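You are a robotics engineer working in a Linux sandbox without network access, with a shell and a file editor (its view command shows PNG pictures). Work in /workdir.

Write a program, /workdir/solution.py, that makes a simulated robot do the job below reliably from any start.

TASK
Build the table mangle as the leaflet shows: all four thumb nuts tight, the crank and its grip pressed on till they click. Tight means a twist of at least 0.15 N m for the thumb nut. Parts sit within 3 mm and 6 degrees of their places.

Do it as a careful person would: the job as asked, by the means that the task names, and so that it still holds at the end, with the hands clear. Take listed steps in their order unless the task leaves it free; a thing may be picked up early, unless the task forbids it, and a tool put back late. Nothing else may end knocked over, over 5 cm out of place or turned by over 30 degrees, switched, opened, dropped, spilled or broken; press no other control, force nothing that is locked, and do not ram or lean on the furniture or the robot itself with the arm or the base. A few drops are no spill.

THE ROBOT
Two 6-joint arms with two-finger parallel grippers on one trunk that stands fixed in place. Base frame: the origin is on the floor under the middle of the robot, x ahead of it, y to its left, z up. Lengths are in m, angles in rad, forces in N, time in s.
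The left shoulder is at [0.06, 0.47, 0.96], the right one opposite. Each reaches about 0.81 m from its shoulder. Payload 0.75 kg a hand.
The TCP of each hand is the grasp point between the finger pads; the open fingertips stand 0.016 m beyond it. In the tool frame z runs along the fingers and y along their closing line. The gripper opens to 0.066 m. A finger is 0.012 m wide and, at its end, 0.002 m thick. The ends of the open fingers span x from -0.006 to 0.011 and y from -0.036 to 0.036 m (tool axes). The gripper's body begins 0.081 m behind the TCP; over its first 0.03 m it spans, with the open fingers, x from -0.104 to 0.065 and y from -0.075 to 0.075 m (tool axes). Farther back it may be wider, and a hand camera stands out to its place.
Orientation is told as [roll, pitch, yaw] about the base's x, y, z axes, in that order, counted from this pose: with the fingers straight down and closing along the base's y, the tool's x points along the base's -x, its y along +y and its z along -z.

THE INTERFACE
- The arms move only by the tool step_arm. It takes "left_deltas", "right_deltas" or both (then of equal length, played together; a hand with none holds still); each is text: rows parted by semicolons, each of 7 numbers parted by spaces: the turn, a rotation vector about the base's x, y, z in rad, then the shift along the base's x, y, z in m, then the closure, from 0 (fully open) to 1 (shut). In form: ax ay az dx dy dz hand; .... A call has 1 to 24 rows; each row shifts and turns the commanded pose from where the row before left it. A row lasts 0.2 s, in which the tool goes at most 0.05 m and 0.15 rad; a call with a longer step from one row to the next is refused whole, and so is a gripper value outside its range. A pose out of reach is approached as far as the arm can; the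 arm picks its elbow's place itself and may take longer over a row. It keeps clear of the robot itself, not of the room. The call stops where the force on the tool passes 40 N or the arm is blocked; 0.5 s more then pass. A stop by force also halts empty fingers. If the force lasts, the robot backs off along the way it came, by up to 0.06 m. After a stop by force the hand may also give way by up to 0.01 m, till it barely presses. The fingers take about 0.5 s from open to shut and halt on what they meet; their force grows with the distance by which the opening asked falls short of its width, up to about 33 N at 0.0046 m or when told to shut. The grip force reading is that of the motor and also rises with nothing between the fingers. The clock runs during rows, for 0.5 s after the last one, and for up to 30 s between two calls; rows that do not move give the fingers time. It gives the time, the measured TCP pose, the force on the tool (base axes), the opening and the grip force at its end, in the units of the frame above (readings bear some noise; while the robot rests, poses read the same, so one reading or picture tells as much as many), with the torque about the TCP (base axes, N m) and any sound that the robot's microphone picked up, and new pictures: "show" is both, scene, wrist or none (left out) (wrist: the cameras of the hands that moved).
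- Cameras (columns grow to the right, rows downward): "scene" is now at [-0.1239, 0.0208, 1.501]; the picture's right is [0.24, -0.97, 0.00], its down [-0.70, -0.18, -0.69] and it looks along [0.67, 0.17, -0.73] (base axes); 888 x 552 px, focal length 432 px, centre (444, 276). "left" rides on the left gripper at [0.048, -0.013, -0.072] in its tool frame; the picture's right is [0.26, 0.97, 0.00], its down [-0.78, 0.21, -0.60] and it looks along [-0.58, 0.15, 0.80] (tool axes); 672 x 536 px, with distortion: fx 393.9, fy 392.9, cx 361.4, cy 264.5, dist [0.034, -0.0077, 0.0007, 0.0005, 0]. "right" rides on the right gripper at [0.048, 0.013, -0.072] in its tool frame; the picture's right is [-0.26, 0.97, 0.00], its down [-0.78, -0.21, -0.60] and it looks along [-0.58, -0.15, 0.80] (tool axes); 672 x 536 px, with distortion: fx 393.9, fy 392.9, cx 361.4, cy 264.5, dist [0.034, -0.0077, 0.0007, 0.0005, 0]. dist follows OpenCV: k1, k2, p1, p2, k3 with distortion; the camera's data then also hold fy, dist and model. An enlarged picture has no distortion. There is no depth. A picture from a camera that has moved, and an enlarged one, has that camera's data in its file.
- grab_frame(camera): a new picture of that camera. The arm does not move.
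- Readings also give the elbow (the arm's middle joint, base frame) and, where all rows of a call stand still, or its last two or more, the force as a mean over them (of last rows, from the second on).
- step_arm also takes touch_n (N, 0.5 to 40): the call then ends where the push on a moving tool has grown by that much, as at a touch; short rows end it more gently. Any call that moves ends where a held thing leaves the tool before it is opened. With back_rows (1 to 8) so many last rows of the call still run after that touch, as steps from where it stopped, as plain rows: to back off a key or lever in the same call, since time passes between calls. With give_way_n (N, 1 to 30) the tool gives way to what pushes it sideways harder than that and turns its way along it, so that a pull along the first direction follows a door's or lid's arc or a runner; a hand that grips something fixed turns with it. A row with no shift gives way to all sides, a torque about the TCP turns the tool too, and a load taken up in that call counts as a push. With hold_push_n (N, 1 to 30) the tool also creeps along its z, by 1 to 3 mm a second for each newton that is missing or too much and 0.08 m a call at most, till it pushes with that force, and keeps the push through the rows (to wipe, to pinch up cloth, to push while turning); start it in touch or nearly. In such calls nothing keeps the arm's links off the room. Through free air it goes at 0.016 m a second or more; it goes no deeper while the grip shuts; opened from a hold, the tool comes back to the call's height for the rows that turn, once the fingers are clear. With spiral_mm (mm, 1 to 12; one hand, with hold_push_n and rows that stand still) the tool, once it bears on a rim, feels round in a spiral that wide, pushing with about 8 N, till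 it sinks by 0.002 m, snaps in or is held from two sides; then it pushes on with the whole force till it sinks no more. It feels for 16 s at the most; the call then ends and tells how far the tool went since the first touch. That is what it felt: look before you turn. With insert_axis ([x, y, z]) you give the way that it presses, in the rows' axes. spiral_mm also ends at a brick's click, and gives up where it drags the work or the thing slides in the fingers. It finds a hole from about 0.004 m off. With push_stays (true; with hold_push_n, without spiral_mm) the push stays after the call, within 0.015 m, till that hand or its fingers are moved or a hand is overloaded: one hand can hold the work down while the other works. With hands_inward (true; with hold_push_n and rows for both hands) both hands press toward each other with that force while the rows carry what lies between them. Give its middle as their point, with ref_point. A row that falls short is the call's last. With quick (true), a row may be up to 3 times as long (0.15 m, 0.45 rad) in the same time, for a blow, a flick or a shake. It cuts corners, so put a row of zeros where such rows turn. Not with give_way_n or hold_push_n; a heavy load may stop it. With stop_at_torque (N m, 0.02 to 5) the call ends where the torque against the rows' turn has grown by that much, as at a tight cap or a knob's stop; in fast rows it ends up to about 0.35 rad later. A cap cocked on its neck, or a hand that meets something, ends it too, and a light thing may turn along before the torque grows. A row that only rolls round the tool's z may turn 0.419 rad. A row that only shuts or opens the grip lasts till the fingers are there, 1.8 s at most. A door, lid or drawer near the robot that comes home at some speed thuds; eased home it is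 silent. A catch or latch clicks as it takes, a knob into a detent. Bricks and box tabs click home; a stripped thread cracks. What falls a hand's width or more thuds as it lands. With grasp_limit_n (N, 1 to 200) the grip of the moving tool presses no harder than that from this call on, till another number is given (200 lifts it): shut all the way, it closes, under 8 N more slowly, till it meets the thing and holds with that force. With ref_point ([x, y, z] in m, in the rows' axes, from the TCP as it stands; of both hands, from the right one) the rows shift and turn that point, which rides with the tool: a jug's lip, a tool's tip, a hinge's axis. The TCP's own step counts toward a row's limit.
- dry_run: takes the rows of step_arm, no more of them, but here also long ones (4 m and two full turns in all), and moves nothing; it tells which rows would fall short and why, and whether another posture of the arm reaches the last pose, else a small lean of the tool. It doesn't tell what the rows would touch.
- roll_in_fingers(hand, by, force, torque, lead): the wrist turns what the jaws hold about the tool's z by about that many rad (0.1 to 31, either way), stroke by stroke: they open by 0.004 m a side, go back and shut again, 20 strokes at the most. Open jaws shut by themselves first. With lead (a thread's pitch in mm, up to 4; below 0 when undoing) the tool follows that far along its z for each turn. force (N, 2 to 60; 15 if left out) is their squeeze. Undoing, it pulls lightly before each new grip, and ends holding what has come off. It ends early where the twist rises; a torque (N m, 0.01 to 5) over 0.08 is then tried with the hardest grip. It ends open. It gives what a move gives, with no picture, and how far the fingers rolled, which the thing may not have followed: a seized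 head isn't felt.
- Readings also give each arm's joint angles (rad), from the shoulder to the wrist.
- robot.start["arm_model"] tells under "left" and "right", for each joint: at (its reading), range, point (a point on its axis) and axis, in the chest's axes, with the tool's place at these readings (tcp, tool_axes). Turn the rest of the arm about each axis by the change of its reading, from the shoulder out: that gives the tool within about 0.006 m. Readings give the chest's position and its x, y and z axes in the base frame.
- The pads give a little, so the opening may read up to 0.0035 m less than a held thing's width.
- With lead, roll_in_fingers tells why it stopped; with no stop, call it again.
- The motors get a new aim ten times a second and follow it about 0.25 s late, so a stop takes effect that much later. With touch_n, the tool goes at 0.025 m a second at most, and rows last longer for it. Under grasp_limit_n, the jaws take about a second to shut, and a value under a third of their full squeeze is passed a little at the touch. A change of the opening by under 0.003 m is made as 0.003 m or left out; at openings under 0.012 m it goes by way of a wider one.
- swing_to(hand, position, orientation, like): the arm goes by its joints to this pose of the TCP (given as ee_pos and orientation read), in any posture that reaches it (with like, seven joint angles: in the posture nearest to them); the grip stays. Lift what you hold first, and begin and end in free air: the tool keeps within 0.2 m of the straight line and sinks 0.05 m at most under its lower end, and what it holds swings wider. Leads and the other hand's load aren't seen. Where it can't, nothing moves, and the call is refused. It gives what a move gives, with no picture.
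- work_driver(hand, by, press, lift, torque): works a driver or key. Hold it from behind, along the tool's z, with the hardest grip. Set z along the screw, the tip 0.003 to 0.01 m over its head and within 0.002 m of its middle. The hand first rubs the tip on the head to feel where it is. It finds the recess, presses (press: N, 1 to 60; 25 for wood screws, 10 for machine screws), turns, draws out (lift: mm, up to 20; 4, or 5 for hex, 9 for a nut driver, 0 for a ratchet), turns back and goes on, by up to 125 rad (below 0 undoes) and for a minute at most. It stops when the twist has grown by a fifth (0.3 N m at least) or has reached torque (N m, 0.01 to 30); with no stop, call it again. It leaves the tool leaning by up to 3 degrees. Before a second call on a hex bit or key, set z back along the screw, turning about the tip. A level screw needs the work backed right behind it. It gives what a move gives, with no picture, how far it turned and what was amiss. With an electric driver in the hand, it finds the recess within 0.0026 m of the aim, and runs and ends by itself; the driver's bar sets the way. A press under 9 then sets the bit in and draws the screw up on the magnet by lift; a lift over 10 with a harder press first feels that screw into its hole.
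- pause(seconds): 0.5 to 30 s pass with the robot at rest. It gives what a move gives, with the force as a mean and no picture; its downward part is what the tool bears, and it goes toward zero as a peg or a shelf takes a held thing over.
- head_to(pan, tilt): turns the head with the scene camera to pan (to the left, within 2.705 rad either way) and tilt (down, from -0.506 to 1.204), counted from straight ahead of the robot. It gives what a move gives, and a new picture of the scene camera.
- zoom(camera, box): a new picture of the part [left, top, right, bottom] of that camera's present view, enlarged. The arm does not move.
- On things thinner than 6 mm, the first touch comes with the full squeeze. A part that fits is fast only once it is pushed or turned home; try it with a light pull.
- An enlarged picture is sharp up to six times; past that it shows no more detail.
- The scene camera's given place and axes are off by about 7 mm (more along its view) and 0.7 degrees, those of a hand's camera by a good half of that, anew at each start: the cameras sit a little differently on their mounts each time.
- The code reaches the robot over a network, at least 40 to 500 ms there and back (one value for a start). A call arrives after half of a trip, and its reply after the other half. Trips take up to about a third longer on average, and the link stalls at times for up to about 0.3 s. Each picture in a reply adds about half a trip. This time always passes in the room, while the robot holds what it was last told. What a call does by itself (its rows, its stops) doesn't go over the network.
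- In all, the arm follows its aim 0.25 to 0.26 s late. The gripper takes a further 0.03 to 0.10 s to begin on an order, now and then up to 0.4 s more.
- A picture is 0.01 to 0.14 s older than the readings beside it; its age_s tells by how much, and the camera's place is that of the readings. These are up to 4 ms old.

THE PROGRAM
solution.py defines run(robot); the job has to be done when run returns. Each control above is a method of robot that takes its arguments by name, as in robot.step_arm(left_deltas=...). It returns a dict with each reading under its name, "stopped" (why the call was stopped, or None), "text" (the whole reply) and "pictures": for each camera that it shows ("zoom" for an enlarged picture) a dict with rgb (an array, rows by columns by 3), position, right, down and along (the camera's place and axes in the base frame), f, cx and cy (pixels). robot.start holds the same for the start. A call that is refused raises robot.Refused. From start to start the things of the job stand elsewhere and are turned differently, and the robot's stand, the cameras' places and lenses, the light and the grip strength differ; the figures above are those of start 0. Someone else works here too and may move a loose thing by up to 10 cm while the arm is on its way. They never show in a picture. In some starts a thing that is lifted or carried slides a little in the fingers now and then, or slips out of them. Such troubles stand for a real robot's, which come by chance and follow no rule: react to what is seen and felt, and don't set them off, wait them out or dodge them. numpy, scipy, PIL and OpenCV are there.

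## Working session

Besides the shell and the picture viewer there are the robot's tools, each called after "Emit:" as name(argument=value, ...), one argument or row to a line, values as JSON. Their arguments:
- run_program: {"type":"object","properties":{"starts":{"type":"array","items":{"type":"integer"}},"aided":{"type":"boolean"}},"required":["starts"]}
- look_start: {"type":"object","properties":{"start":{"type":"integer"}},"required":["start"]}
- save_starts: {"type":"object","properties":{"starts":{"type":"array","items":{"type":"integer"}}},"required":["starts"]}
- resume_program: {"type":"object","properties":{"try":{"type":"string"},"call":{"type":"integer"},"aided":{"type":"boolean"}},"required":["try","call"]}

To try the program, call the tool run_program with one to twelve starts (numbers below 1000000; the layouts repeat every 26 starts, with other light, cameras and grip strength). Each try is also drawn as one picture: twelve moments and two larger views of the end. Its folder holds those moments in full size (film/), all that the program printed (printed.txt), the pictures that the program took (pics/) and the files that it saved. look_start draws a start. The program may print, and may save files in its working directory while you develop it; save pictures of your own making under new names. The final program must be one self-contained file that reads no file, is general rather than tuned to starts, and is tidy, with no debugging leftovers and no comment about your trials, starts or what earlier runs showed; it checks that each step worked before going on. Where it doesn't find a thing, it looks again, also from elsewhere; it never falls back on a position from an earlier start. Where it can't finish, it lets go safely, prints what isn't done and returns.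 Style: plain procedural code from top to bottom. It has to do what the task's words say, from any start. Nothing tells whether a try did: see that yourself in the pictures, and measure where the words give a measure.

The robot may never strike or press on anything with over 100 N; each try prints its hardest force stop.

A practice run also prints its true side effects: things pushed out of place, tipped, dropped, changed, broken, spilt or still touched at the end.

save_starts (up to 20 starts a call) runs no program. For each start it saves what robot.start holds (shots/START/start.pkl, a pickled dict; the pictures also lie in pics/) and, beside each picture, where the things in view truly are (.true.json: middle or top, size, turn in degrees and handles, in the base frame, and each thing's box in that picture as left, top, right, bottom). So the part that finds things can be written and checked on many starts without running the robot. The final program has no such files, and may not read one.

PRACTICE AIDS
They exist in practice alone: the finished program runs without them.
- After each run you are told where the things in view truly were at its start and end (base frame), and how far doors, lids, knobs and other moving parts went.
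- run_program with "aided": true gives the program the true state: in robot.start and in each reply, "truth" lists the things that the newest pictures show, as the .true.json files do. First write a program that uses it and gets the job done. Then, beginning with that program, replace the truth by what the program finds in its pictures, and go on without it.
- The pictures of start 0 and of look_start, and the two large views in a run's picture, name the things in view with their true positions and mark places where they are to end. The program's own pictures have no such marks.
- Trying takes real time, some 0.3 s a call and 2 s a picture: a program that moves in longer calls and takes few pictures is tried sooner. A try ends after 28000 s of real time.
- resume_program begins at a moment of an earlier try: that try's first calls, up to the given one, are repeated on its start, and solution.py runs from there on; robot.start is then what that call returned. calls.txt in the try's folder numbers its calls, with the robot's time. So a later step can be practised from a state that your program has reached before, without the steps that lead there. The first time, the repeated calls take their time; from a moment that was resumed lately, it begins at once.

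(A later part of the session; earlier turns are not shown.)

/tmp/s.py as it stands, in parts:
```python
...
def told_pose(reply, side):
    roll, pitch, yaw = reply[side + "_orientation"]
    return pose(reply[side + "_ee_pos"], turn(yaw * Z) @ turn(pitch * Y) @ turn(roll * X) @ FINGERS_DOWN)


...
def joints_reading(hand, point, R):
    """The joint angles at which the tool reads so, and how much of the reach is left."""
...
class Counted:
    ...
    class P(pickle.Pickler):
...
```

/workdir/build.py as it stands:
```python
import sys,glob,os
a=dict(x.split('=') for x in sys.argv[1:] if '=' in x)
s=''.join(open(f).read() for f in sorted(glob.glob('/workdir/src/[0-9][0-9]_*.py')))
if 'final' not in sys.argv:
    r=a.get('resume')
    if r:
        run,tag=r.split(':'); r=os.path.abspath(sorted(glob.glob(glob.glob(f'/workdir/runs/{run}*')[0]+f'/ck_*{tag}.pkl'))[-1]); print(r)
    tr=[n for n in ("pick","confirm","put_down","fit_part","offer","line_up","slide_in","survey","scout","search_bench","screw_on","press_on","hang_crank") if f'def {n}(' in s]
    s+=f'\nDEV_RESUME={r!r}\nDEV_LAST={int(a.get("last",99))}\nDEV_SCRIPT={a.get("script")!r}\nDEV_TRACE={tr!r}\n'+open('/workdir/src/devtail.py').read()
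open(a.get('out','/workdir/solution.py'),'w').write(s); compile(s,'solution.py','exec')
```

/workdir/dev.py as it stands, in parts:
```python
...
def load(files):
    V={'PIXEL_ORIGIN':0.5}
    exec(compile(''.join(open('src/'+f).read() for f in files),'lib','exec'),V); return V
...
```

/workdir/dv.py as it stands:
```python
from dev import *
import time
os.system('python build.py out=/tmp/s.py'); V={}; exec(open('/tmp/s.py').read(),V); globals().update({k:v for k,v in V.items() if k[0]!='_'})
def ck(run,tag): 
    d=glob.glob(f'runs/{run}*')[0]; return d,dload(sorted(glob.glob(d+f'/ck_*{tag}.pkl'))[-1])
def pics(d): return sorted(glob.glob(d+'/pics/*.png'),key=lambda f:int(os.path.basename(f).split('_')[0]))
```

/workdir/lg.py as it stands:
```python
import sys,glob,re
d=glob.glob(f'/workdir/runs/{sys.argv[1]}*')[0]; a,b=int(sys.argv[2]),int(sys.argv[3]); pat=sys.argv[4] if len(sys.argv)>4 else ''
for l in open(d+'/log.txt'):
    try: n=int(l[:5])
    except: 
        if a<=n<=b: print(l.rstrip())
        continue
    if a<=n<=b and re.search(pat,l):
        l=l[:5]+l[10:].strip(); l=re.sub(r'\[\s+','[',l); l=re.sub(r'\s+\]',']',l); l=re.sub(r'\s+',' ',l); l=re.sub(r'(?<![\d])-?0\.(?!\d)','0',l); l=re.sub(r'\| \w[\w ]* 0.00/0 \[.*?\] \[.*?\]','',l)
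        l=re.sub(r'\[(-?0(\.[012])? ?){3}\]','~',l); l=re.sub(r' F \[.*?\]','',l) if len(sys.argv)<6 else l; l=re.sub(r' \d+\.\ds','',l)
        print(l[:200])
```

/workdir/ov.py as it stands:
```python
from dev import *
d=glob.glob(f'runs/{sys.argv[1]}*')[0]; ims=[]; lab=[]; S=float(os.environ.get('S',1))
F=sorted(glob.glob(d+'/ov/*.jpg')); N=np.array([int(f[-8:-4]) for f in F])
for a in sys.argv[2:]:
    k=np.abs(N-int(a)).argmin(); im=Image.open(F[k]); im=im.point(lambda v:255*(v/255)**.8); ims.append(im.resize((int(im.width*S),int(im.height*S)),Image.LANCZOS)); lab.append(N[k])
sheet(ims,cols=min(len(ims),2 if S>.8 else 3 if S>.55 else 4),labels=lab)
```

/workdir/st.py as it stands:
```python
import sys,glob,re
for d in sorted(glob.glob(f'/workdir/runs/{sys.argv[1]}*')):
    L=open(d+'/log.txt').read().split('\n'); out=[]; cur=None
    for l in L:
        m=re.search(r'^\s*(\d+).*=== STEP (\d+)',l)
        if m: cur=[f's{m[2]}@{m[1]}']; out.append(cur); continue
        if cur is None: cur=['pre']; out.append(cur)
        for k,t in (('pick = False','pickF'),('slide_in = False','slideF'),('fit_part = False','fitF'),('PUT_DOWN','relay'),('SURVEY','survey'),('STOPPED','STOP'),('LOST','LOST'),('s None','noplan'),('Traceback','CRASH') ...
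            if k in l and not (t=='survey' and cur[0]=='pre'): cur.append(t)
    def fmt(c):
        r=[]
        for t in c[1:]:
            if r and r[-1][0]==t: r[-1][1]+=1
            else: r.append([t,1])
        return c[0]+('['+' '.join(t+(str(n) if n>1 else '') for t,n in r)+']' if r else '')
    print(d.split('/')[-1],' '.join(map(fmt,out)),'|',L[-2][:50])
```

```bash
cd /workdir && python lg.py 016_start4 0 909 'plan drive' ; python lg.py 027 974 983 | cut -c1-200;  S=1 python ov.py 027 962 981 983 951
```

```text
 307 plan drive roller [-191.7 0.1 23.] [0.3 0 0.1] left cost 0.0 n1 w40 z@pick [0 -2. -10.] z@stop [0 -2. -10.] goal
 331 plan drive roller [-193.4 4.9 62.3] [1.1 1.2 0.1] left cost 0.0 n1 w40 z@pick [0 -2. -10.] z@stop [0 -2. -10.] goal
 974 look r ~ ~ | held 0.37/139 [-0.6 0.7 0.6] [0 0.3 -1.]
 974 pick = True
 974 plan grip [-100.6 -265.5 56.7] [-0.4 -0.2 -16.4] right cost 0.4 n1 w22 z@pick [1. 2. -10.] z@stop [7. 1. -7.] goal
 975 TEXT step_arm stops so far: 2, the hardest at 40 N
 975 move r 9 by [144.2 86.2 50.5] miss [-0.5 -1.5 -3.6]
 976 look r [2. -0.4 0.1] [0.1 -0.2 -0.6] | held 0.47/138 [0.1 0 -0.4] [-0.3 -0.5 -0.1] | crank 0.26/85 ~ ~
 976 OFFER
 977 TEXT step_arm stops so far: 2, the hardest at 40 N
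 977 move r 3 by [-1.9 15.4 2.1] miss [-1.6 0.3 0.4]
 978 look r [0.1 0.4 -0.4] ~ | held 0.53/156 [0.3 -0.3 -0.7] ~ | crank 0.19/65 ~ ~
 978 LINE_UP
 978 line_up = True
 979 TEXT step_arm stops so far: 2, the hardest at 40 N
 979 move r 2 by [1.7 8.6 -1.2] miss [-0.1 1.3 0.3]
 980 look r [-0.2 -0.3 -0.9] ~ | held 0.61/157 ~ [0.1 0.2 0.4] | crank 0.18/54 ~ ~
 980 LINE_UP
 980 line_up = True
 980 offer = True
 981 look r ~ ~ | held 0.68/159 [-0.1 -0.2 0.4] [0.2 0.2 0.3] | crank 0.21/55 ~ ~
 981 height 26.4 [-0.3 -26.4 -0.3] [-1.1 74.6 -0.4] base [-1.2 -1.1 0.2] [-0.1 -0.3 0.1] guide [1.9 -110. 82.4] [-1. -117.8 3.4]
 982 TEXT step_arm stops so far: 2, the hardest at 40 N
 982 move r 4 by [0 8. -0.1] miss [1.8 -6.4 -2.7] C
 982 REP in 18.3 [41.5 -175.3 116.5] aim-q [7. 5. -17. 10. 3. -9.] W [0.6 -0.1 -1.] w 20.5 [('stops so far', '2, the hardest at 40 N')]
 983 look r [0.2 0.1 -0.4] ~ | held 0.69/159 ~ ~ | crank 0.23/61 ~ ~
 983 height 24.6 [-4.1 -24.6 -0.3] [-0.8 75.4 0.4] base [-1.2 -1.1 0.2] [-0.1 -0.3 0.1] guide [1.9 -110. 82.4] [-1. -117.8 3.4]
```

View /workdir/pics/m.png

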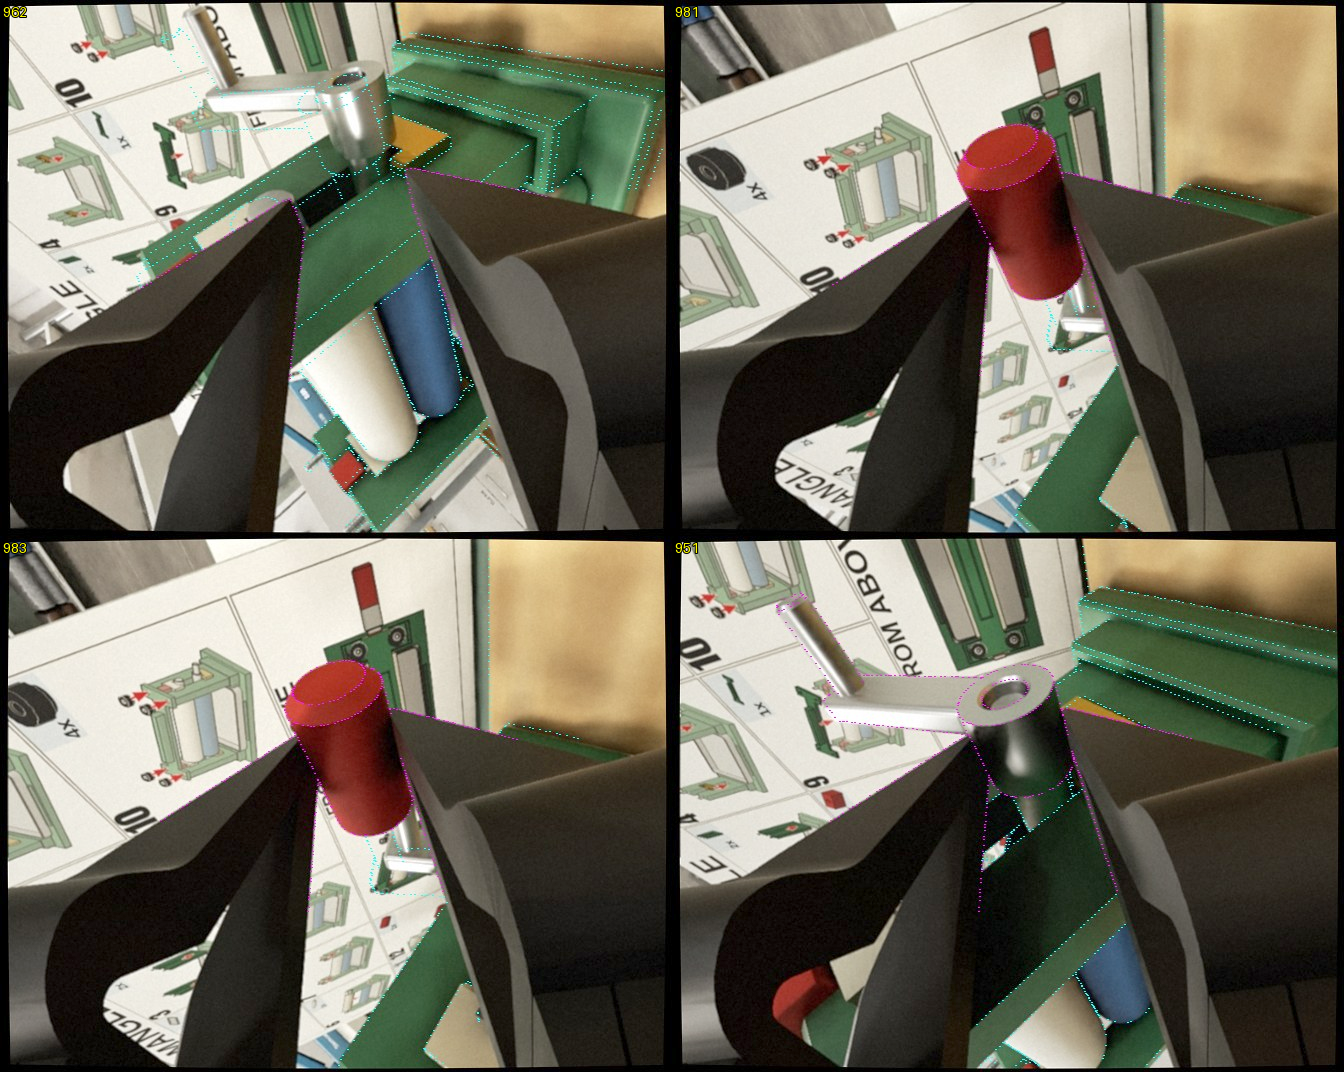

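```bash
cd /workdir && python st.py 016; grep -h "heard" runs/01[3-9]*/log.txt runs/02*/log.txt | cut -c1-150 | grep -v REP | head -20; cat runs/016_start2/printed.txt | head; python lg.py 016_start4 20 110 | cut -c1-170
```

```text
016_start1 pre s0@23 s1@83 s2@117[slideF] s3@169 s4@200 s5@234 s6@295 s7@349 s8@392 s9@428[relay slideF] s10@524[relay unseated2 fitF unseated2 fitF unseated2 fitF unseated2 fitF unseated2 fitF unseated2 fitF] |  765 1265  END real 1817 cpu 144
016_start2 pre s0@24 s1@109 s2@141 s3@182[noplan] s4@218[noplan] |  220  337  END real 484 cpu 51
016_start4 pre s0@24 s1@97[slideF] s2@156 s3@203[slideF] s4@270 s5@307 s6@371 s7@423 s8@456[slideF3 fitF] s9@573[slideF3 fitF slideF3 fitF slideF3 fitF] s10@840[relay] s11@909[pickF14] | 1207 1604  END real 2604 cpu 214
 950 1243  TEXT step_arm heard: snap
Not done from 4 ('lower bearing', 1)
 20 move l 11 by [157.4 141.2 -29.9] miss [1.7 -0.4 -1.]
 21 look l [-0.7 -4.2 -0.6] [0.3 3.3 -0.1]
 21 SCOUT
 23 move l 25 by [12.8 -255.5 -10.8] miss [-1. -1.1 0.2]
 24 look l [3.4 -1.8 -3.1] [0.3 -0.8 -0.2]
 24 origin [524.7 146.6 743.3]
 24 === STEP 0 ('drip pan', 0) real 130 cpu 45
 24 plan drip pan [8.5 -225.9 -0.3] [-0.2 0.3 0] left cost 1.2 n1 w1 z@pick [0 -5. -9.] z@stop [0 -5. -9.] goal
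 24 PICK
 25 fingers 66.0 -> 65.9 0.1
 27 move l 29 by [-33.2 -270.6 -120.7] miss [-0.7 0.7 1.4]
 27 CONFIRM
 29 look l [-3.8 -1.1 -4.8] [0.1 -2.5 -0.8] | drip pan 0.66/505 [0.9 0.4 0.2] ~
 29 confirm = True
 30 fingers 15.4 -> 15.5 0.0
 31 move l 5 by [6.7 -15. -22.6] miss [0.2 0.2 -2.5]
 33 look l [-0.4 0 -0.7] ~ | drip pan 0.63/407 ~ ~
 38 settle [-0.1 -1.4 1.5 -0.1 -0.1 0] -> 0.5 in 5
 39 move l 3 by [-0.2 -7.6 -12.5] miss [0.4 2.6 -0.6]
 41 look l [-0.2 0.1 -0.4] ~ | drip pan 0.64/374 ~ ~
 46 settle [-0.2 -2.6 0.8 0 0 -0.1] -> 1.8 in 5
 47 fingers 0.0 -> 2.5 33.1
 48 move l 8 by [0 0 45.] miss [-4.7 1.5 -10.7]
 50 look l [0.7 0 -0.4] [0.3 -0.2 0.1] | held 0.76/278 [0.7 -0.3 -0.5] [0.4 -0.1 -0.2]
 50 pick = True
 50 plan drip pan [5.8 -222.4 33.] [0.8 1. 0.5] left cost 0.2 n1 w1 z@pick [0 -5. -9.] z@stop [0 -5. -9.] goal
 50 FIT_PART
 51 move l 12 by [-5.8 223.2 26.6] miss [-2.2 -1.2 2.9]
 53 look l [-2.2 -0.5 -2.] [-1. 0.7 -1.2] | held 0.71/327 [-0.1 -0.1 0.4] ~
 53 OFFER
 54 move l 3 by [3.9 1.3 -16.] miss [1. 0.4 0]
 56 look l [-0.4 -0.9 0] ~ | held 0.69/312 [-0.2 0 -0.4] [0 -0.3 0.1]
 56 LINE_UP
 56 line_up = True
 57 move l 2 by [-0.7 0.3 -9.2] miss [-0.1 -2.1 0.8]
 59 look l ~ ~ | held 0.70/311 [-0.1 0 -0.3] ~
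 59 LINE_UP
 63 settle [0.5 2.3 -0.4 0.4 0.2 0.4] -> 0.7 in 4
 65 look l ~ ~ | held 0.71/309 [0 0 -0.5] ~
 65 line_up = True
 65 offer = True
 65 SLIDE_IN
 66 move l 5 by [-0.1 -1. -10.3] miss [-2.3 0.7 -0.7] C
 69 look l [-0.6 0 0] ~ | held 0.68/308 ~ ~
 70 move l 2 by [2.8 -0.5 -4.5] miss [-1.8 0.3 -0.4] C
 73 look l [0.1 -0.3 0.1] ~ | held 0.68/308 ~ ~
 73 LINE_UP
 76 settle [2.4 0.2 0 0.7 -0.9 0] -> 0.7 in 3
 78 look l [-0.1 -0.3 0] ~ | held 0.68/306 ~ ~
 78 line_up = True
 79 move l 1 by [0.5 0.3 -4.4] miss [0.9 0.6 2.6] C
 82 look l ~ ~ | held 0.70/303 [-0.1 -0.1 -0.3] ~
 82 LINE_UP
 85 settle [-1.1 -0.8 -1. 0.2 0.8 -0.6] -> 0.8 in 3
 87 look l ~ ~ | held 0.68/306 [-0.5 -0.1 -0.6] [0 -0.5 0]
 87 line_up = True
 88 move l 1 by [-0.1 -0.4 -3.9] miss [0.6 -0.4 1.3] C
 91 look l [-0.3 0.1 0.1] ~ | held 0.67/306 [-0.3 0 -0.8] [0 -1.1 0]
 91 slide_in = True
 93 fingers 15.4 -> 15.5 0.0
 94 move l 3 by [-0.1 5.7 10.6] miss [2.7 -0.7 -2.]
 95 move l 3 by [-0.5 15.7 29.] miss [-0.8 0.1 -1.5]
 97 look l [0.4 -2.4 -1.1] ~ | drip pan 0.63/434 [0.2 -1. 0] ~
 97 seated True [0.2 -1.8 17.3] [-0.9 0 -0.4] seat [0 0 16.2] ~
 97 seated True [0.2 -1.8 17.3] [-0.9 0 -0.4] seat [0 0 16.2] ~
 97 fit_part = True
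 97 === STEP 1 ('frame', -1) real 252 cpu 54
 97 plan frame [4.9 255.3 0.2] [0.1 -0.1 0.5] left cost 0.4 n1 w16 z@pick [3. 0 -9.] z@stop [3. 0 -9.] goal
 97 plan frame [4.9 330.2 0.1] ~ left cost 0.4 n1 w16 z@pick [3. 0 -9.] z@stop [3. 0 -9.] goal
 97 PICK
 98 fingers 66.0 -> 65.9 0.1
 100 move l 23 by [10.6 253.7 92.1] miss [-2.8 0.8 2.]
 100 CONFIRM
 101 look l [1.3 -2.2 -0.5] [0.4 1.2 0.9] | frame 0.69/371 ~ ~
 101 confirm = True
 102 fingers 30.0 -> 29.9 0.1
 103 move l 6 by [10. -0.3 -30.8] miss [3. -0.4 2.5]
 104 look l [-0.2 -1.7 -0.7] [-0.3 0.2 -0.2] | frame 0.63/426 ~ ~
 107 settle [-3.2 2. -1.5 0.1 0.1 0.1] -> 0.3 in 3
 108 look l [0.1 0.3 0.4] ~ | frame 0.60/424 ~ ~
 109 move l 3 by [5.6 -0.3 -15.8] miss [-0.6 -0.2 -1.3]
 110 look l [0.2 -0.8 -0.1] ~ | frame 0.64/416 ~ ~
```

```bash
cd /workdir && python lg.py 016_start4 590 680 'move|SLIDE|slide|look|settle' F | cut -c1-190 | head -64; S=.7 python ov.py 016_start4 97 110 610 613 616 619
```

```text
 590 move l 15 by [83.4 71.4 137.8] miss [1.2 1.8 3.2] F [10.0, -12.5, 3.3]
 591 look l [-0.3 2.4 -1.9] [0.5 0.2 0.5] | held 0.67/73 [0.2 -0.1 -0.4] ~ | frame 0.58/166 [-0.3 0 0] ~ | upper bea 0.18/17 ~ ~
 592 move l 3 by [-1.5 -4.8 -13.4] miss [-2. -1.2 -3.7] F [-5.8, 6.7, -3.3]
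 593 look l [0.2 -0.3 0.2] ~ | held 0.72/76 [0.2 -0.1 -0.3] ~ | frame 0.66/223 ~ ~ | upper bea 0.34/25 [-0.1 -0.3 0] ~
 594 move l 2 by [1.8 1.6 -5.7] miss [1.5 -1.4 2.9] F [11.2, -14.5, 3.3]
 595 look l [0.3 -0.1 0] ~ | held 0.68/76 ~ ~ | frame 0.63/222 ~ ~ | upper bea 0.35/22 ~ ~
 600 settle [-1.7 1.6 -0.9 0 0.1 0.1] -> 1.9 in 5
 601 look l ~ ~ | held 0.65/76 ~ ~ | frame 0.67/237 ~ ~ | upper bea 0.34/25 ~ ~
 604 settle [0.3 1.6 -0.3 0 -0.1 0] -> 0.5 in 3
 605 look l ~ ~ | held 0.69/76 ~ ~ | frame 0.67/254 ~ ~ | upper bea 0.26/23 ~ ~
 605 SLIDE_IN
 606 move l 5 by [0.5 0.3 -10.2] miss [0 0.9 0.7] F [-6.1, 7.8, -3.7] C
 608 look l [0.1 -0.4 0.1] ~ | held 0.69/76 ~ ~ | frame 0.64/288 ~ ~ | upper bea 0.31/26 ~ ~
 609 move l 3 by [-0.2 -0.5 -14.8] miss [1.5 -1.6 9.9] F [-4.3, 1.0, 4.2] C
 611 look l [-0.8 1. 0.1] [-0.2 -0.3 -0.1] | held 0.70/76 ~ ~ | frame 0.65/314 [0.2 -0.3 0.1] ~ | upper bea 0.45/29 ~ ~
 612 move l 3 by [0 0.3 -12.7] miss [1.1 -1.3 12.6] F [2.6, -6.6, 8.6] C
 614 look l [-0.6 1. -0.2] ~ | held 0.69/76 ~ ~ | frame 0.64/316 ~ ~ | upper bea 0.41/28 ~ ~
 615 move l 4 by [0 0.3 -15.5] miss [1.8 -2.3 15.7] F [-1.8, -0.5, 7.6] C
 617 look l [-0.8 1.3 -0.1] [-0.1 -0.3 -0.1] | held 0.67/78 ~ ~ | frame 0.55/313 [0.2 -0.4 0.1] ~ | upper bea 0.47/28 [0 0.3 -0.1] ~
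 617 slide_in = False
 618 move l 5 by [0 -0.2 22.4] miss [-0.6 -0.2 0.5] F [1.9, -1.2, -1.5]
 619 look l [1.8 -0.7 0.1] [0 0.6 0.3] | held 0.65/78 ~ [0 -0.3 -0.1] | frame 0.60/208 ~ ~ | upper bea 0.41/18 ~ ~
 621 look l [0.2 -1. 0.1] ~ | held 0.68/76 [-0.2 0 0.3] [0 -0.4 0] | frame 0.59/194 ~ ~ | upper bea 0.42/25 ~ ~
 622 move l 2 by [-2.5 1.1 -10.8] miss [-0.2 1.2 -4.3] F [-0.7, 1.0, -2.9]
 623 look l [-0.2 -1.6 0.5] [0.4 0 0] | held 0.69/76 ~ [0.1 -0.3 0] | frame 0.69/273 ~ ~ | upper bea 0.21/23 ~ ~
 628 settle [0.6 0.6 1.2 -0.4 -0.3 0.2] -> 1.7 in 5
 629 look l ~ ~ | held 0.73/74 ~ [0 -0.5 -0.1] | frame 0.68/269 ~ ~ | upper bea 0.19/22 ~ ~
 634 settle [0.8 -0.4 1.1 -0.6 -0.6 -0.4] -> 1.8 in 5
 635 look l [-0.1 0.3 -0.2] ~ | held 0.68/75 ~ [0.1 -0.3 0] | frame 0.67/237 ~ ~ | upper bea 0.19/21 ~ ~
 640 settle [-0.7 0.8 -0.5 -0.3 -0.3 -0.2] -> 3.7 in 5
 641 look l [0.2 -0.3 0.1] ~ | held 0.72/75 ~ ~ | frame 0.65/219 ~ ~ | upper bea 0.22/23 ~ ~
 645 settle [-2.3 3.3 -1.3 -0.2 0 -0.2] -> 0.5 in 4
 646 look l ~ ~ | held 0.68/76 ~ ~ | frame 0.68/247 ~ ~ | upper bea 0.19/22 ~ ~
 646 SLIDE_IN
 647 move l 5 by [-0.3 0.6 -10.1] miss [0.5 -2.7 6.5] F [7.7, -12.7, 5.2] C
 649 look l [0 0.9 0] ~ | held 0.65/76 ~ ~ | frame 0.68/259 ~ ~ | upper bea 0.31/21 ~ ~
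 650 move l 4 by [-0.1 1.6 -9.6] miss [-0.2 -2.2 9.3] F [-9.7, 10.0, -3.0] C
 652 look l [0 -0.4 0] ~ | held 0.70/74 ~ ~ | frame 0.69/261 ~ ~ | upper bea 0.35/17 ~ ~
 653 move l 6 by [0.3 2.7 -12.4] miss [0 -1.1 5.4] F [-13.8, 15.1, -4.8] C
 655 look l [-0.3 -0.7 0.2] ~ | held 0.71/74 ~ ~ | frame 0.70/290 ~ ~ | upper bea 0.34/21 ~ ~
 656 move l 3 by [0.1 2.4 -14.7] miss [0.3 -4.3 11.3] F [-12.8, 11.7, 0.9] C
 658 look l [-0.5 0.6 -0.3] ~ | held 0.72/74 ~ ~ | frame 0.70/306 ~ ~ | upper bea 0.37/24 ~ ~
 659 move l 3 by [0.4 3.8 -14.3] miss [-0.5 -4.2 14.1] F [-8.5, 7.2, 4.8] C
 661 look l [0.4 0.3 -0.1] ~ | held 0.71/74 ~ ~ | frame 0.68/305 [0.2 -0.3 0] ~ | upper bea 0.61/23 ~ ~
 662 move l 4 by [0.4 3.9 -17.2] miss [-0.3 -3.9 16.5] F [-9.0, 8.9, 5.6] C
 664 look l ~ ~ | held 0.72/74 ~ ~ | frame 0.69/305 ~ ~ | upper bea 0.54/23 ~ ~
 664 slide_in = False
 665 move l 5 by [0 -0.2 21.] miss [0.2 -0.6 0.2] F [-9.3, 11.5, -6.4]
 666 look l [0 -0.5 0.2] ~ | held 0.74/74 ~ ~ | frame 0.69/221 ~ ~ | upper bea 0.33/15 ~ ~
 668 look l ~ ~ | held 0.73/75 ~ ~ | frame 0.64/205 ~ ~ | upper bea 0.45/12 ~ ~
 669 move l 2 by [-0.6 1.2 -11.7] miss [-0.8 1.8 -3.] F [-9.4, 10.8, -5.4]
 670 look l [-0.1 -0.3 0.6] ~ | held 0.69/74 ~ [0.2 -0.5 0] | frame 0.63/271 ~ ~ | upper bea 0.44/22 ~ ~
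 675 settle [1.1 -1.2 0.8 -0.2 -0.4 0.1] -> 0.6 in 5
 676 look l [-0.2 0.3 -0.1] ~ | held 0.75/73 ~ ~ | frame 0.62/259 ~ ~ | upper bea 0.51/21 ~ ~
 676 SLIDE_IN
 677 move l 4 by [0.4 -0.3 -8.5] miss [-0.3 0.1 -3.2] F [9.9, -13.7, 2.7] C
 679 look l [0.2 -0.3 0.1] ~ | held 0.68/74 ~ ~ | frame 0.65/312 ~ ~ | upper bea 0.59/25 ~ ~
 680 move l 3 by [0 0.2 -10.2] miss [0.6 -1.2 6.8] F [8.6, -15.3, 8.5] C
```

View /workdir/pics/m.png

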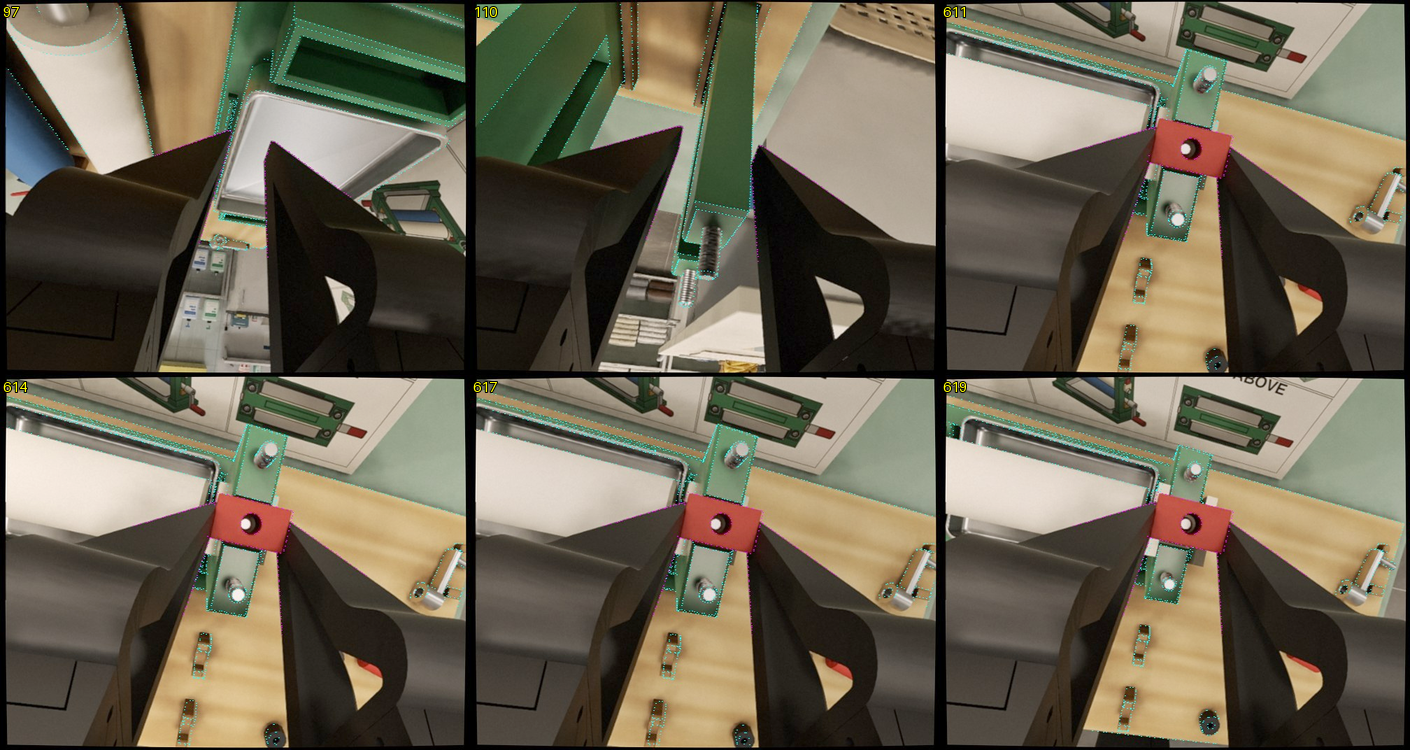

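```bash
cd /workdir && cat > w11.py <<'E'
import pickle,numpy as np,sys,glob
np.set_printoptions(precision=1,suppress=True,linewidth=200)
M=pickle.load(open(glob.glob(f'runs/{sys.argv[1]}*')[0]+'/moves.pkl','rb'))
for m in M:
    if int(sys.argv[2])<=m['call']<=int(sys.argv[3]):
        f=lambda v:' '.join('%5.1f'%x if abs(x)>.04 else '    .' for x in v*1000)
        print(m['call'],len(m['path']),'want',f(m['path'][-1]-m['q']),'| got',f(m['end']-m['q']),'| way',''.join('-0+'[int(w)+1] for w in m['way']), 'C'*m['contact'])
print(m['q'],m['fr']*1000)
E
python w11.py 016_start4 594 648
```

```text
594 2 want  -4.5  -1.9  24.8  -5.8 -30.5  13.9 | got  -4.9   0.2  12.7  -5.1 -27.0   9.8 | way +++--+ 
596 1 want     .   3.1     .   4.4  10.0   2.3 | got  -1.6  -0.9   4.1   9.0   1.8   0.6 | way --+--+ 
597 1 want     .     .     .     .   3.5  -1.5 | got   0.5   0.8   0.2  -3.7  10.7   0.2 | way -+++++ 
598 1 want     .     .     .   1.9  -7.5     . | got     .  -1.2   2.6  -1.5 -15.5   1.4 | way -++++- 
599 1 want     .     .     .   2.6   5.6     . | got  -0.1   0.5  -1.4   3.0  16.3   0.7 | way -+++-- 
600 1 want     .     .     .     .  -9.5  -1.7 | got   1.8     .  -1.0   0.4 -13.5  -1.3 | way -++++- 
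602 1 want     .     .     .  -5.5   5.3   2.4 | got  -0.6  -0.9   3.4  -4.3  -1.9   0.5 | way -+++-- 
603 1 want     .     .     .     .   3.1   1.9 | got   0.6   0.1   1.9  -1.6   6.9   4.0 | way -++-++ 
604 1 want     .     .     .  -1.3  -5.8     . | got  -0.5  -0.7   1.1   1.9  -5.8  -3.9 | way -++-++ 
606 5 want  -1.2   3.4  30.5  -9.6 -39.2  22.1 | got  -1.5   1.0  32.6 -12.0 -37.2  23.4 | way -++--+ C
609 3 want  -1.9  14.8  21.7   0.4 -34.3  12.5 | got   0.6   4.2  13.1  -9.3 -30.1  12.5 | way -++--+ C
612 3 want  -3.7  25.5 -10.8  14.7   5.6  -6.9 | got   0.3  11.3 -21.5   2.8  17.0  -4.6 | way -++--+ C
615 4 want  -4.1  26.6  -3.4  13.6  -4.6  -5.6 | got     .  11.4 -21.4   2.0   9.9  -3.0 | way -++--+ C
618 5 want   0.2 -16.9 -45.4  15.2  56.6 -30.0 | got   3.7 -15.1 -49.5   7.7  64.0 -26.5 | way -++--+ 
620 1 want  -0.9  -1.2  -1.0   8.5   9.6 -13.5 | got  -5.3  -3.6  -1.5  12.0   2.4 -14.0 | way +--++- 
622 2 want   4.9  -1.3  40.2 -18.7 -31.2  23.1 | got   2.7  -1.4  54.0 -17.5 -43.4  20.2 | way ---++- 
624 1 want     .  -6.4     .  -4.0   2.4   8.8 | got   1.1  -1.5  -9.7  -5.2  18.1   8.8 | way +-+--+ 
625 1 want     .     .     .     .  -5.1   1.7 | got  -0.1  -1.4   1.3  -0.5  -4.1   0.8 | way +-+-++ 
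626 1 want     .     .     .   1.0  -2.1     . | got  -0.2  -0.1  -6.6   5.0  -0.4  -5.1 | way +-+--+ 
627 1 want     .   3.6     .  -1.8   5.0   3.2 | got   0.7   0.6   0.7  -5.2   1.1   2.5 | way +-++-+ 
628 1 want     .   3.0     .   1.1   3.5   2.9 | got  -0.3   8.1   0.7   4.1   6.3   3.8 | way +++-++ 
630 1 want     .  -5.6     .  -2.8  -2.9  -1.5 | got   1.4  -5.5  -0.1  -5.6  -8.4  -0.1 | way ++++++ 
631 1 want     .     .     .  -1.6   6.6   1.8 | got   0.6  -0.4   5.7  -4.1   8.1   4.0 | way +-+--- 
632 1 want     .     .     .  -1.4  -7.9   2.1 | got   0.3   0.8  -2.2  -2.1  -1.7   2.2 | way +-+-++ 
633 1 want     .     .     .     .  -3.6     . | got   0.1  -1.9  -4.4  -0.1  -3.2  -3.5 | way +-+--+ 
634 1 want     .     .   5.0     .     .   3.6 | got  -0.6   0.9   0.5   1.6  -3.0   1.1 | way +-+--+ 
636 1 want     .     .   4.1     .     .     . | got   0.5  -0.9   1.4   1.9   5.6  -0.8 | way +-+--+ 
637 1 want     .   2.0     .  -2.2  -2.6     . | got   0.2   7.5   1.1  -1.6  -0.9   2.8 | way +-+--+ 
638 1 want     .  -5.9     .  -1.5  -2.9  -1.0 | got   0.4 -12.9   4.6   1.3  -4.0  -1.3 | way +++--+ 
639 1 want     .   5.0     .  -5.5  -3.2   2.6 | got   0.1   6.9  -9.8  -5.9   3.4   1.4 | way +-+--- 
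640 1 want     .     .   7.8     .  -4.8   2.1 | got  -0.4  -0.4  -2.5   1.6  -9.2  -1.0 | way +++--+ 
642 1 want     .  -3.5  17.3  -1.4     .   4.1 | got   0.8   1.8  23.6  -4.4  -7.9  15.9 | way +++--+ 
643 1 want     .  -7.2     .  -1.8     .  -5.1 | got  -0.2 -12.1   7.5  -5.8  -3.6  -4.1 | way +-+--+ 
644 1 want     .     .     .   2.8  -2.9     . | got   0.3  -0.9  -1.3   4.0   2.3  -0.6 | way +-+--- 
645 1 want     .   2.3     .  -1.7  -3.9     . | got  -0.7   2.8  -0.9   0.3  -4.6  -4.4 | way +-++-- 
647 5 want  -3.5  -1.2  36.7  -0.6 -44.0  17.5 | got   0.1  -3.9  23.0  -4.2 -37.1  17.3 | way +++--- C
[ 0.5  0.2  2.4 -1.1  0.3 -1.4] [ 2.1 17.   7.6  1.6  4.5  1.5]
```

```bash
cd /workdir && cat > w12.py <<'E'
import pickle,numpy as np,glob
np.set_printoptions(precision=2,suppress=True,linewidth=200)
rows=[]
for f in glob.glob('runs/01[3-9]*/moves.pkl')+glob.glob('runs/02[0-3]*/moves.pkl'):
    M=pickle.load(open(f,'rb'))
    for k in range(3,len(M)):
        m=M[k]; P=M[k-3:k][::-1]
        if len(m['path'])==1 and not m['contact'] and all(p['side']==m['side'] and not p['contact'] for p in P[:2]) and np.abs(m['path'][-1]-m['q']).max()<.03:
            w=lambda m:(m['path'][-1]-m['q'])*1000; g=lambda m:(m['end']-m['q'])*1000
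            rows.append(dict(w=w(m),g=g(m),way=m['way'],pw=[w(p) for p in P],pg=[g(p) for p in P],gap=m['call']-P[0]['call'],between=(m['q']-P[0]['end'])*1000,q=m['q'],fr=m['fr']*1000,n=len(P[0]['path'])))
print(len(rows))
A=lambda k:np.array([r[k] for r in rows])
w,g,way,pw,pg,bt,q,fr=map(A,('w','g','way','pw','pg','between','q','fr'))
for j in range(6):
    for name,sel in (('still',np.abs(w[:,j])<.02),('moved',np.abs(w[:,j])>=.02)):
        e=(g-w)[sel,j]; s=np.sign(w[sel,j])
        F=np.c_[(pg-pw)[sel,0,j],(pg-pw)[sel,1,j],(pg-pw)[sel,2,j],way[sel,j],s,w[sel,j],bt[sel,j],np.ones(sel.sum())]
        c=np.linalg.lstsq(F,e,rcond=None)[0]; 
        F2=np.c_[F,np.sign(w[sel]),w[sel]]; c2=np.linalg.lstsq(F2,e,rcond=None)[0]
        print(j,name,sel.sum(),'rms %.2f -> %.2f -> %.2f'%(np.sqrt((e**2).mean()),(e-F@c).std(),(e-F2@c2).std()),c)
e=g-w; print(np.corrcoef(e.T))
for lo,hi in ((0,.8),(.8,1.1),(1.1,1.5),(1.5,3)):
    s=(q[:,2]>lo)&(q[:,2]<=hi); print(lo,hi,s.sum(),e[s].std(0))
E
python w12.py
```

```text
728
0 still 603 rms 1.00 -> 0.96 -> 0.95 [-0.16 -0.08 -0.04 -0.01 -0.    0.   -0.35 -0.09]
0 moved 125 rms 2.40 -> 2.12 -> 2.07 [-0.26 -0.21 -0.19 -0.26 -1.12  0.09  0.    0.18]
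1 still 496 rms 0.77 -> 0.73 -> 0.72 [-0.06 -0.01  0.    0.05 -0.    0.   -0.18 -0.15]
1 moved 232 rms 3.76 -> 3.48 -> 3.43 [-0.23  0.03 -0.02  0.83  1.58 -0.32  0.   -0.33]
2 still 591 rms 2.67 -> 2.55 -> 2.53 [-0.19 -0.05 -0.01  0.15 -0.    0.   -1.18 -0.19]
2 moved 137 rms 5.63 -> 5.25 -> 4.80 [-0.28  0.04 -0.04  0.15 -3.    0.21  0.49 -0.35]
3 still 171 rms 3.13 -> 2.63 -> 2.54 [-0.42 -0.06 -0.05 -0.44 -0.    0.   -0.49 -0.33]
3 moved 557 rms 5.68 -> 4.99 -> 4.93 [-0.43 -0.22  0.06 -0.67 -0.   -0.04  0.03  0.15]
4 still 164 rms 3.36 -> 3.23 -> 3.15 [-0.2  -0.16 -0.02 -0.49  0.    0.   -0.39 -0.5 ]
4 moved 564 rms 4.36 -> 4.10 -> 4.01 [-0.29 -0.07  0.01 -0.2  -0.04 -0.02  0.36 -0.13]
5 still 165 rms 3.87 -> 3.70 -> 3.61 [-0.28  0.01 -0.05  0.51  0.    0.   -0.01  0.44]
5 moved 563 rms 6.16 -> 5.52 -> 5.45 [-0.37 -0.17  0.   -0.64  0.4  -0.04 -0.02  0.07]
[[ 1.    0.07 -0.02 -0.12  0.    0.21]
 [ 0.07  1.   -0.32 -0.05  0.13  0.09]
 [-0.02 -0.32  1.    0.03 -0.48  0.  ]
 [-0.12 -0.05  0.03  1.   -0.04 -0.8 ]
 [ 0.    0.13 -0.48 -0.04  1.    0.05]
 [ 0.21  0.09  0.   -0.8   0.05  1.  ]]
0 0.8 0 [nan nan nan nan nan nan]
0.8 1.1 223 [0.95 2.63 5.01 2.94 4.64 3.55]
1.1 1.5 234 [0.92 2.19 3.24 3.07 3.89 3.75]
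1.5 3 271 [1.85 1.8  1.35 7.57 3.94 8.08]
numpy/_core/_methods.py:222: RuntimeWarning: Degrees of freedom <= 0 for slice
  ret = _var(a, axis=axis, dtype=dtype, out=out, ddof=ddof,
numpy/_core/_methods.py:180: RuntimeWarning: invalid value encountered in divide
  arrmean = um.true_divide(arrmean, div, out=arrmean,
numpy/_core/_methods.py:211: RuntimeWarning: invalid value encountered in divide
  ret = um.true_divide(
```

```bash
cd /workdir && sed -n 630,634p runs/016_start4/calls.txt | cut -c1-400; ls runs/009_start1 runs/010_start1 runs/012_start2 | head -40; grep -n "joint angles" an*.py t*.py w*.py | head
```

```text
630 832.6 s step_arm
631 834.0 s step_arm
632 835.4 s step_arm
633 836.7 s step_arm
634 838.1 s step_arm
runs/009_start1:
calls.txt
film
film.png
pics
printed.txt
solution.py

runs/010_start1:
calls.txt
film
film.png
log.pkl
pics
printed.txt
solution.py

runs/012_start2:
calls.txt
ck_0024_s00.pkl
ck_0063_s01.pkl
ck_0104_s02.pkl
ck_0139_s03.pkl
ck_0141_end.pkl
film
film.png
log.txt
moves.pkl
ov
pics
printed.txt
solution.py
```

```bash
cd /workdir && cat > w13.py <<'E'
from dv import *
np.set_printoptions(precision=1,suppress=True,linewidth=200)
L=pickle.load(open('runs/010_start1/log.pkl','rb')); print(type(L),len(L)); x=L[5]; print(type(x), x.keys() if isinstance(x,dict) else [ (type(a), a if not isinstance(a,dict) else list(a)) for a in x])
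E
python w13.py | cut -c1-900; grep -n "def run" -A40 runs/010_start1/solution.py | cut -c1-180 | head -60
```

```text
<class 'list'> 124
<class 'dict'> dict_keys(['stopped', 'text', 'time', 'left_ee_pos', 'left_orientation', 'left_contact_force', 'left_wrist_torque', 'left_grip_width', 'left_gripper_force', 'left_joint angles', 'left_elbow', 'right_ee_pos', 'right_orientation', 'right_contact_force', 'right_wrist_torque', 'right_grip_width', 'right_gripper_force', 'right_joint angles', 'right_elbow', "left joints allow a turn about the tool's z of", "right joints allow a turn about the tool's z of", 'chest position', 'chest axes', 'head pan, tilt', 'pics', 'tag', 'qs'])
100:def run(robot):
101-    try: run2(robot)
102-    finally: save()
103:def run2(robot):
104-    L, Rr = Arm(robot,'left'), Arm(robot,'right'); rng=np.random.default_rng(1)
105-    log(robot.start,'start')
106-    for pl,ol,pr,orr in (((0.3,0.4,0.98),ori(-20),(0.3,-0.3,0.98),ori(20)),((0.46,0.1,1.02),ori(-40,25,-40),(0.46,-0.14,1.02),ori(-30,25,0)),((0.45,0.3,1.0),ori(60),(0.45,-0.3,
107-        q0=[ik('left',np.array(pl),ol),ik('right',np.array(pr),orr)]
108-        goq(L,q0[0],tag='go'); goq(Rr,q0[1],tag='go')
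109-        q=[a.copy() for a in q0]
110-        for k in range(10):
111-            n=[a+np.where(rng.random(6)<.5,1,-1)*rng.uniform(0,.035,6) if k%2 else a+np.where(b>a,-1,1)*rng.uniform(.03,.04,6) for a,b in zip(q0,q)]
112-            both(L,Rr,*[[b+(a-b)*t for t in (.34,.67,1)] for a,b in zip(n,q)],'step'); q=n
113-            if k%3==0: both(L,Rr,*[[a]*3 for a in q],'still')
114-        amp=np.array([.02,.03,.025,.035,.025,.035])
115-        for k in range(3):
116-            n=[a+rng.normal(size=6)*.005 for a in q0]
117-            both(L,Rr,*[[(a+b)/2]+[a+amp*s*(-1)**(i+k) for i,s in enumerate(np.linspace(1,0,11)) for _ in (0,1)] for a,b in zip(n,q)],'dither'); q=n
118-        for s in (1,-1,1):
119-            for k in range(7):
120-                n=[a+s*.007 for a in q]; both(L,Rr,*[[a] for a in n],'ramp'); q=n
121-    goq(Rr, ik('right',np.array([0.3,-0.5,1.1]),ori()))
122-    c=robot.start['pictures']['scene']; P=np.array([.3,.2,1.1]); a=P-np.array(c['position']); a/=np.linalg.norm(a)
123-    if robot.start['pictures']['scene']['f']>0 :
124-      for nm,R in (('a',ori(0,35,0)),('b',ori(90,35,180)),('c',ori(0,35,180)),('d',ori(180,35,180)),('e',ori(-90,35,180)),('f',ori(0,90,-90)),('g',ori(90,90,-90)),('h',ori(-90,
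125-        q=ik('left',P+R[:,2]*.08,R)
126-        if q is None: print('skip',nm); continue
127-        goq(L,q,tag=nm)
128-        d=P-c['position']; u=c['cx']+c['f']*(d@c['right'])/(d@c['along']); v=c['cy']+c['f']*(d@c['down'])/(d@c['along']); w=c['f']*.23/np.linalg.norm(d)
129-        log(robot.zoom(camera='scene',box=[int(u-w),int(max(0,v-w*.62)),int(u+w),int(v+w*.62)]),'z'+nm)
130-    save()
```

```bash
cd /workdir && cat > w13.py <<'E'
from dv import *
np.set_printoptions(precision=1,suppress=True,linewidth=200)
L=pickle.load(open('runs/010_start1/log.pkl','rb'))
for side in ('left','right'):
  h=dict(sign=-1 if side=='left' else 1,shoulder=np.array([.06,.47 if side=='left' else -.47,.96]))
  for r in L[42:78]:
    q=np.array(r[side+'_joint angles']); T=told_pose(r,side); f=joints_reading(h,T[:3,3],T[:3,:3])[0]; q6=q[[0,1,3,4,5,6]]
    a=np.array(r['qs'][side]) if isinstance(r['qs'],dict) else np.array(r['qs'][side=='right'])
    a=a if len(a)==6 else a[[0,1,3,4,5,6]]
    if side=='left': print('%-6s'%r['tag'],'finer-raw',(f-q6)*1000,'raw-aim',(q6-a)*1000, q[2])
E
python w13.py | cut -c1-200
```

```text
Traceback (most recent call last):
  File "/workdir/w13.py", line 8, in <module>
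    a=np.array(r['qs'][side]) if isinstance(r['qs'],dict) else np.array(r['qs'][side=='right'])
                                            ~^^^^^^
KeyError: 'qs'
```

```bash
cd /workdir && sed -i "s/^    a=np.array(r\['qs'\]/    if 'qs' not in r: continue\n    a=np.array(r['qs']/" w13.py && python w13.py | cut -c1-200
```

```text
Traceback (most recent call last):
  File "/workdir/w13.py", line 10, in <module>
    a=a if len(a)==6 else a[[0,1,3,4,5,6]]
                          ~^^^^^^^^^^^^^^^
IndexError: index 3 is out of bounds for axis 0 with size 3
```

```bash
cd /workdir && sed -i "s/^    a=a if len(a)==6.*/    a=a[-1] if a.ndim>1 else a; a=a if len(a)==6 else a[[0,1,3,4,5,6]]/" w13.py && python w13.py | cut -c1-200
```

```text
step   finer-raw [ 0.2 -0.6 -1.7  1.5  0.5 -0.6] raw-aim [-16.2  -6.4 -11.4  23.9   4.7 -24.5] 0.0
still  finer-raw [ 0.1 -1.5  1.   0.5 -2.3  2.6] raw-aim [-12.2  -4.4 -11.4  23.9   8.7 -23.5] 0.0
step   finer-raw [ 0.8  0.4  0.2 -0.5  0.7  1.6] raw-aim [ -8.2   8.8  -4.1  22.6  24.1 -11.9] 0.0
step   finer-raw [-0.  -0.6 -2.2 -1.9  1.3  0.9] raw-aim [ -9.5  30.9 -11.5  31.7  10.5 -27.1] 0.0
step   finer-raw [ 1.3 -1.3  0.9  0.3  0.2 -0.5] raw-aim [-11.9  -3.5  -1.   21.2  18.4 -18.4] 0.0
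still  finer-raw [ 0.1  0.3 -1.4 -0.2  2.   0.5] raw-aim [ -9.9  -2.5  -5.   21.2  18.4 -18.4] 0.0
step   finer-raw [-0.6 -1.5 -0.2  0.7  0.7 -0.4] raw-aim [ -6.4  40.  -21.9  24.8  22.9 -16.5] 0.0
step   finer-raw [-0.3 -1.2  2.5  0.2 -1.3  0.8] raw-aim [-11.3  35.7  -4.6  30.   12.9 -22.3] 0.0
step   finer-raw [ 0.7 -0.2  2.  -2.  -0.8  1.7] raw-aim [ -8.9  -6.1  -3.2  25.2  10.5 -18.7] 0.0
still  finer-raw [-0.6 -1.5  0.9  2.1 -1.5 -1.4] raw-aim [ -7.9  -4.1  -3.2  23.2  11.5 -18.7] 0.0
step   finer-raw [ 1.1 -1.4  1.7 -0.8 -2.4  0.9] raw-aim [ -6.8  35.6 -13.4  24.7  21.2 -16.4] 0.0
step   finer-raw [-0.6  0.3 -1.5 -0.8  2.1  2.5] raw-aim [ -5.8 -12.9  -5.8  28.7   2.6 -19.4] 0.0
step   finer-raw [-0.6 -0.7  1.8  1.5 -1.8  1.2] raw-aim [-14.5  30.8   1.3  22.1  13.6 -25.1] 0.0
still  finer-raw [ 0.5 -0.4  2.3 -0.9 -1.6  2.1] raw-aim [-13.5  28.8   1.3  22.1   8.6 -23.1] 0.0
dither finer-raw [-0.8 -0.5 -0.1  0.4 -2.1  1.2] raw-aim [-14.2   9.9  -2.4  26.5  14.7 -27.9] 0.0
dither finer-raw [ 2.   0.5 -1.9 -2.5  0.4  3.8] raw-aim [-15.3  12.3  -6.5  25.8  16.4 -21.9] 0.0
dither finer-raw [-0.4  0.3 -0.3  1.7  1.  -0.7] raw-aim [ -8.6  14.   -0.1  23.    6.7 -15.3] 0.0
ramp   finer-raw [ 0.8 -0.3  0.4  0.5 -0.5  1.4] raw-aim [-13.6   7.   -6.1  23.    3.7 -22.3] 0.0
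ramp   finer-raw [ 0.6 -0.1 -0.  -1.7  0.1  1.6] raw-aim [-11.6   0.   -6.1  23.    3.7 -20.3] 0.0
ramp   finer-raw [ 1.2 -0.5  0.9 -0.7 -0.8  1.3] raw-aim [-10.6  -7.   -6.1  16.    3.7 -17.3] 0.0
ramp   finer-raw [ 0.4 -0.3 -0.5  1.3 -0.9 -0.3] raw-aim [-10.6  -7.  -11.1  21.   12.7 -19.3] 0.0
ramp   finer-raw [-1.3  0.4 -1.4 -0.6  1.4  0.3] raw-aim [-11.6 -11.   -9.1  25.    6.7 -24.3] 0.0
ramp   finer-raw [-0.5 -0.1 -0.6 -1.   1.4  0.4] raw-aim [-11.6 -11.   -7.1  21.    3.7 -24.3] 0.0
ramp   finer-raw [ 0.2 -0.3  1.9 -2.6 -1.1  1.4] raw-aim [-10.6  -7.  -13.1  18.    8.7 -15.3] 0.0
ramp   finer-raw [ 1.4 -0.9  2.  -2.5 -2.7  3.6] raw-aim [ -6.6   2.   -6.1  25.   17.7 -10.3] 0.0
ramp   finer-raw [ 0.7 -0.4  0.5 -0.6 -0.6  1.2] raw-aim [-6.6  9.  -0.1 25.  20.7 -8.3] 0.0
ramp   finer-raw [ 0.4  0.2 -0.9 -0.9  0.2  1.3] raw-aim [ -8.6  16.    2.9  23.   19.7 -19.3] 0.0
ramp   finer-raw [ 1.1  0.6 -1.9 -0.4  0.3  0.6] raw-aim [ -8.6  23.    7.9  25.   12.7 -17.3] 0.0
ramp   finer-raw [-0.6 -1.3  2.4  0.4 -1.6 -0.5] raw-aim [ -8.6  30.    2.9  30.   17.7 -17.3] 0.0
ramp   finer-raw [ 1.2  0.8  0.2  0.7 -0.7  2.2] raw-aim [ -8.6  31.    2.9  26.   22.7 -15.3] 0.0
ramp   finer-raw [-0.1  0.6 -1.4 -0.   0.5  0.9] raw-aim [-10.6  31.    4.9  32.   17.7 -19.3] 0.0
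ramp   finer-raw [-0.6 -0.4  0.7  0.5 -1.5 -1.3] raw-aim [-11.6  23.   -4.1  21.   10.7 -20.3] 0.0
ramp   finer-raw [-0.6  0.1 -0.3 -0.2  0.4 -0.6] raw-aim [-11.6  16.   -2.1  21.    5.7 -20.3] 0.0
ramp   finer-raw [-0.3 -1.1 -0.2  0.2  0.7 -0.1] raw-aim [-11.6   9.   -4.1  21.    3.7 -20.3] 0.0
ramp   finer-raw [-0.2 -1.6  1.  -0.9 -1.7  0.4] raw-aim [-11.6   2.   -4.1  21.    5.7 -22.3] 0.0
```

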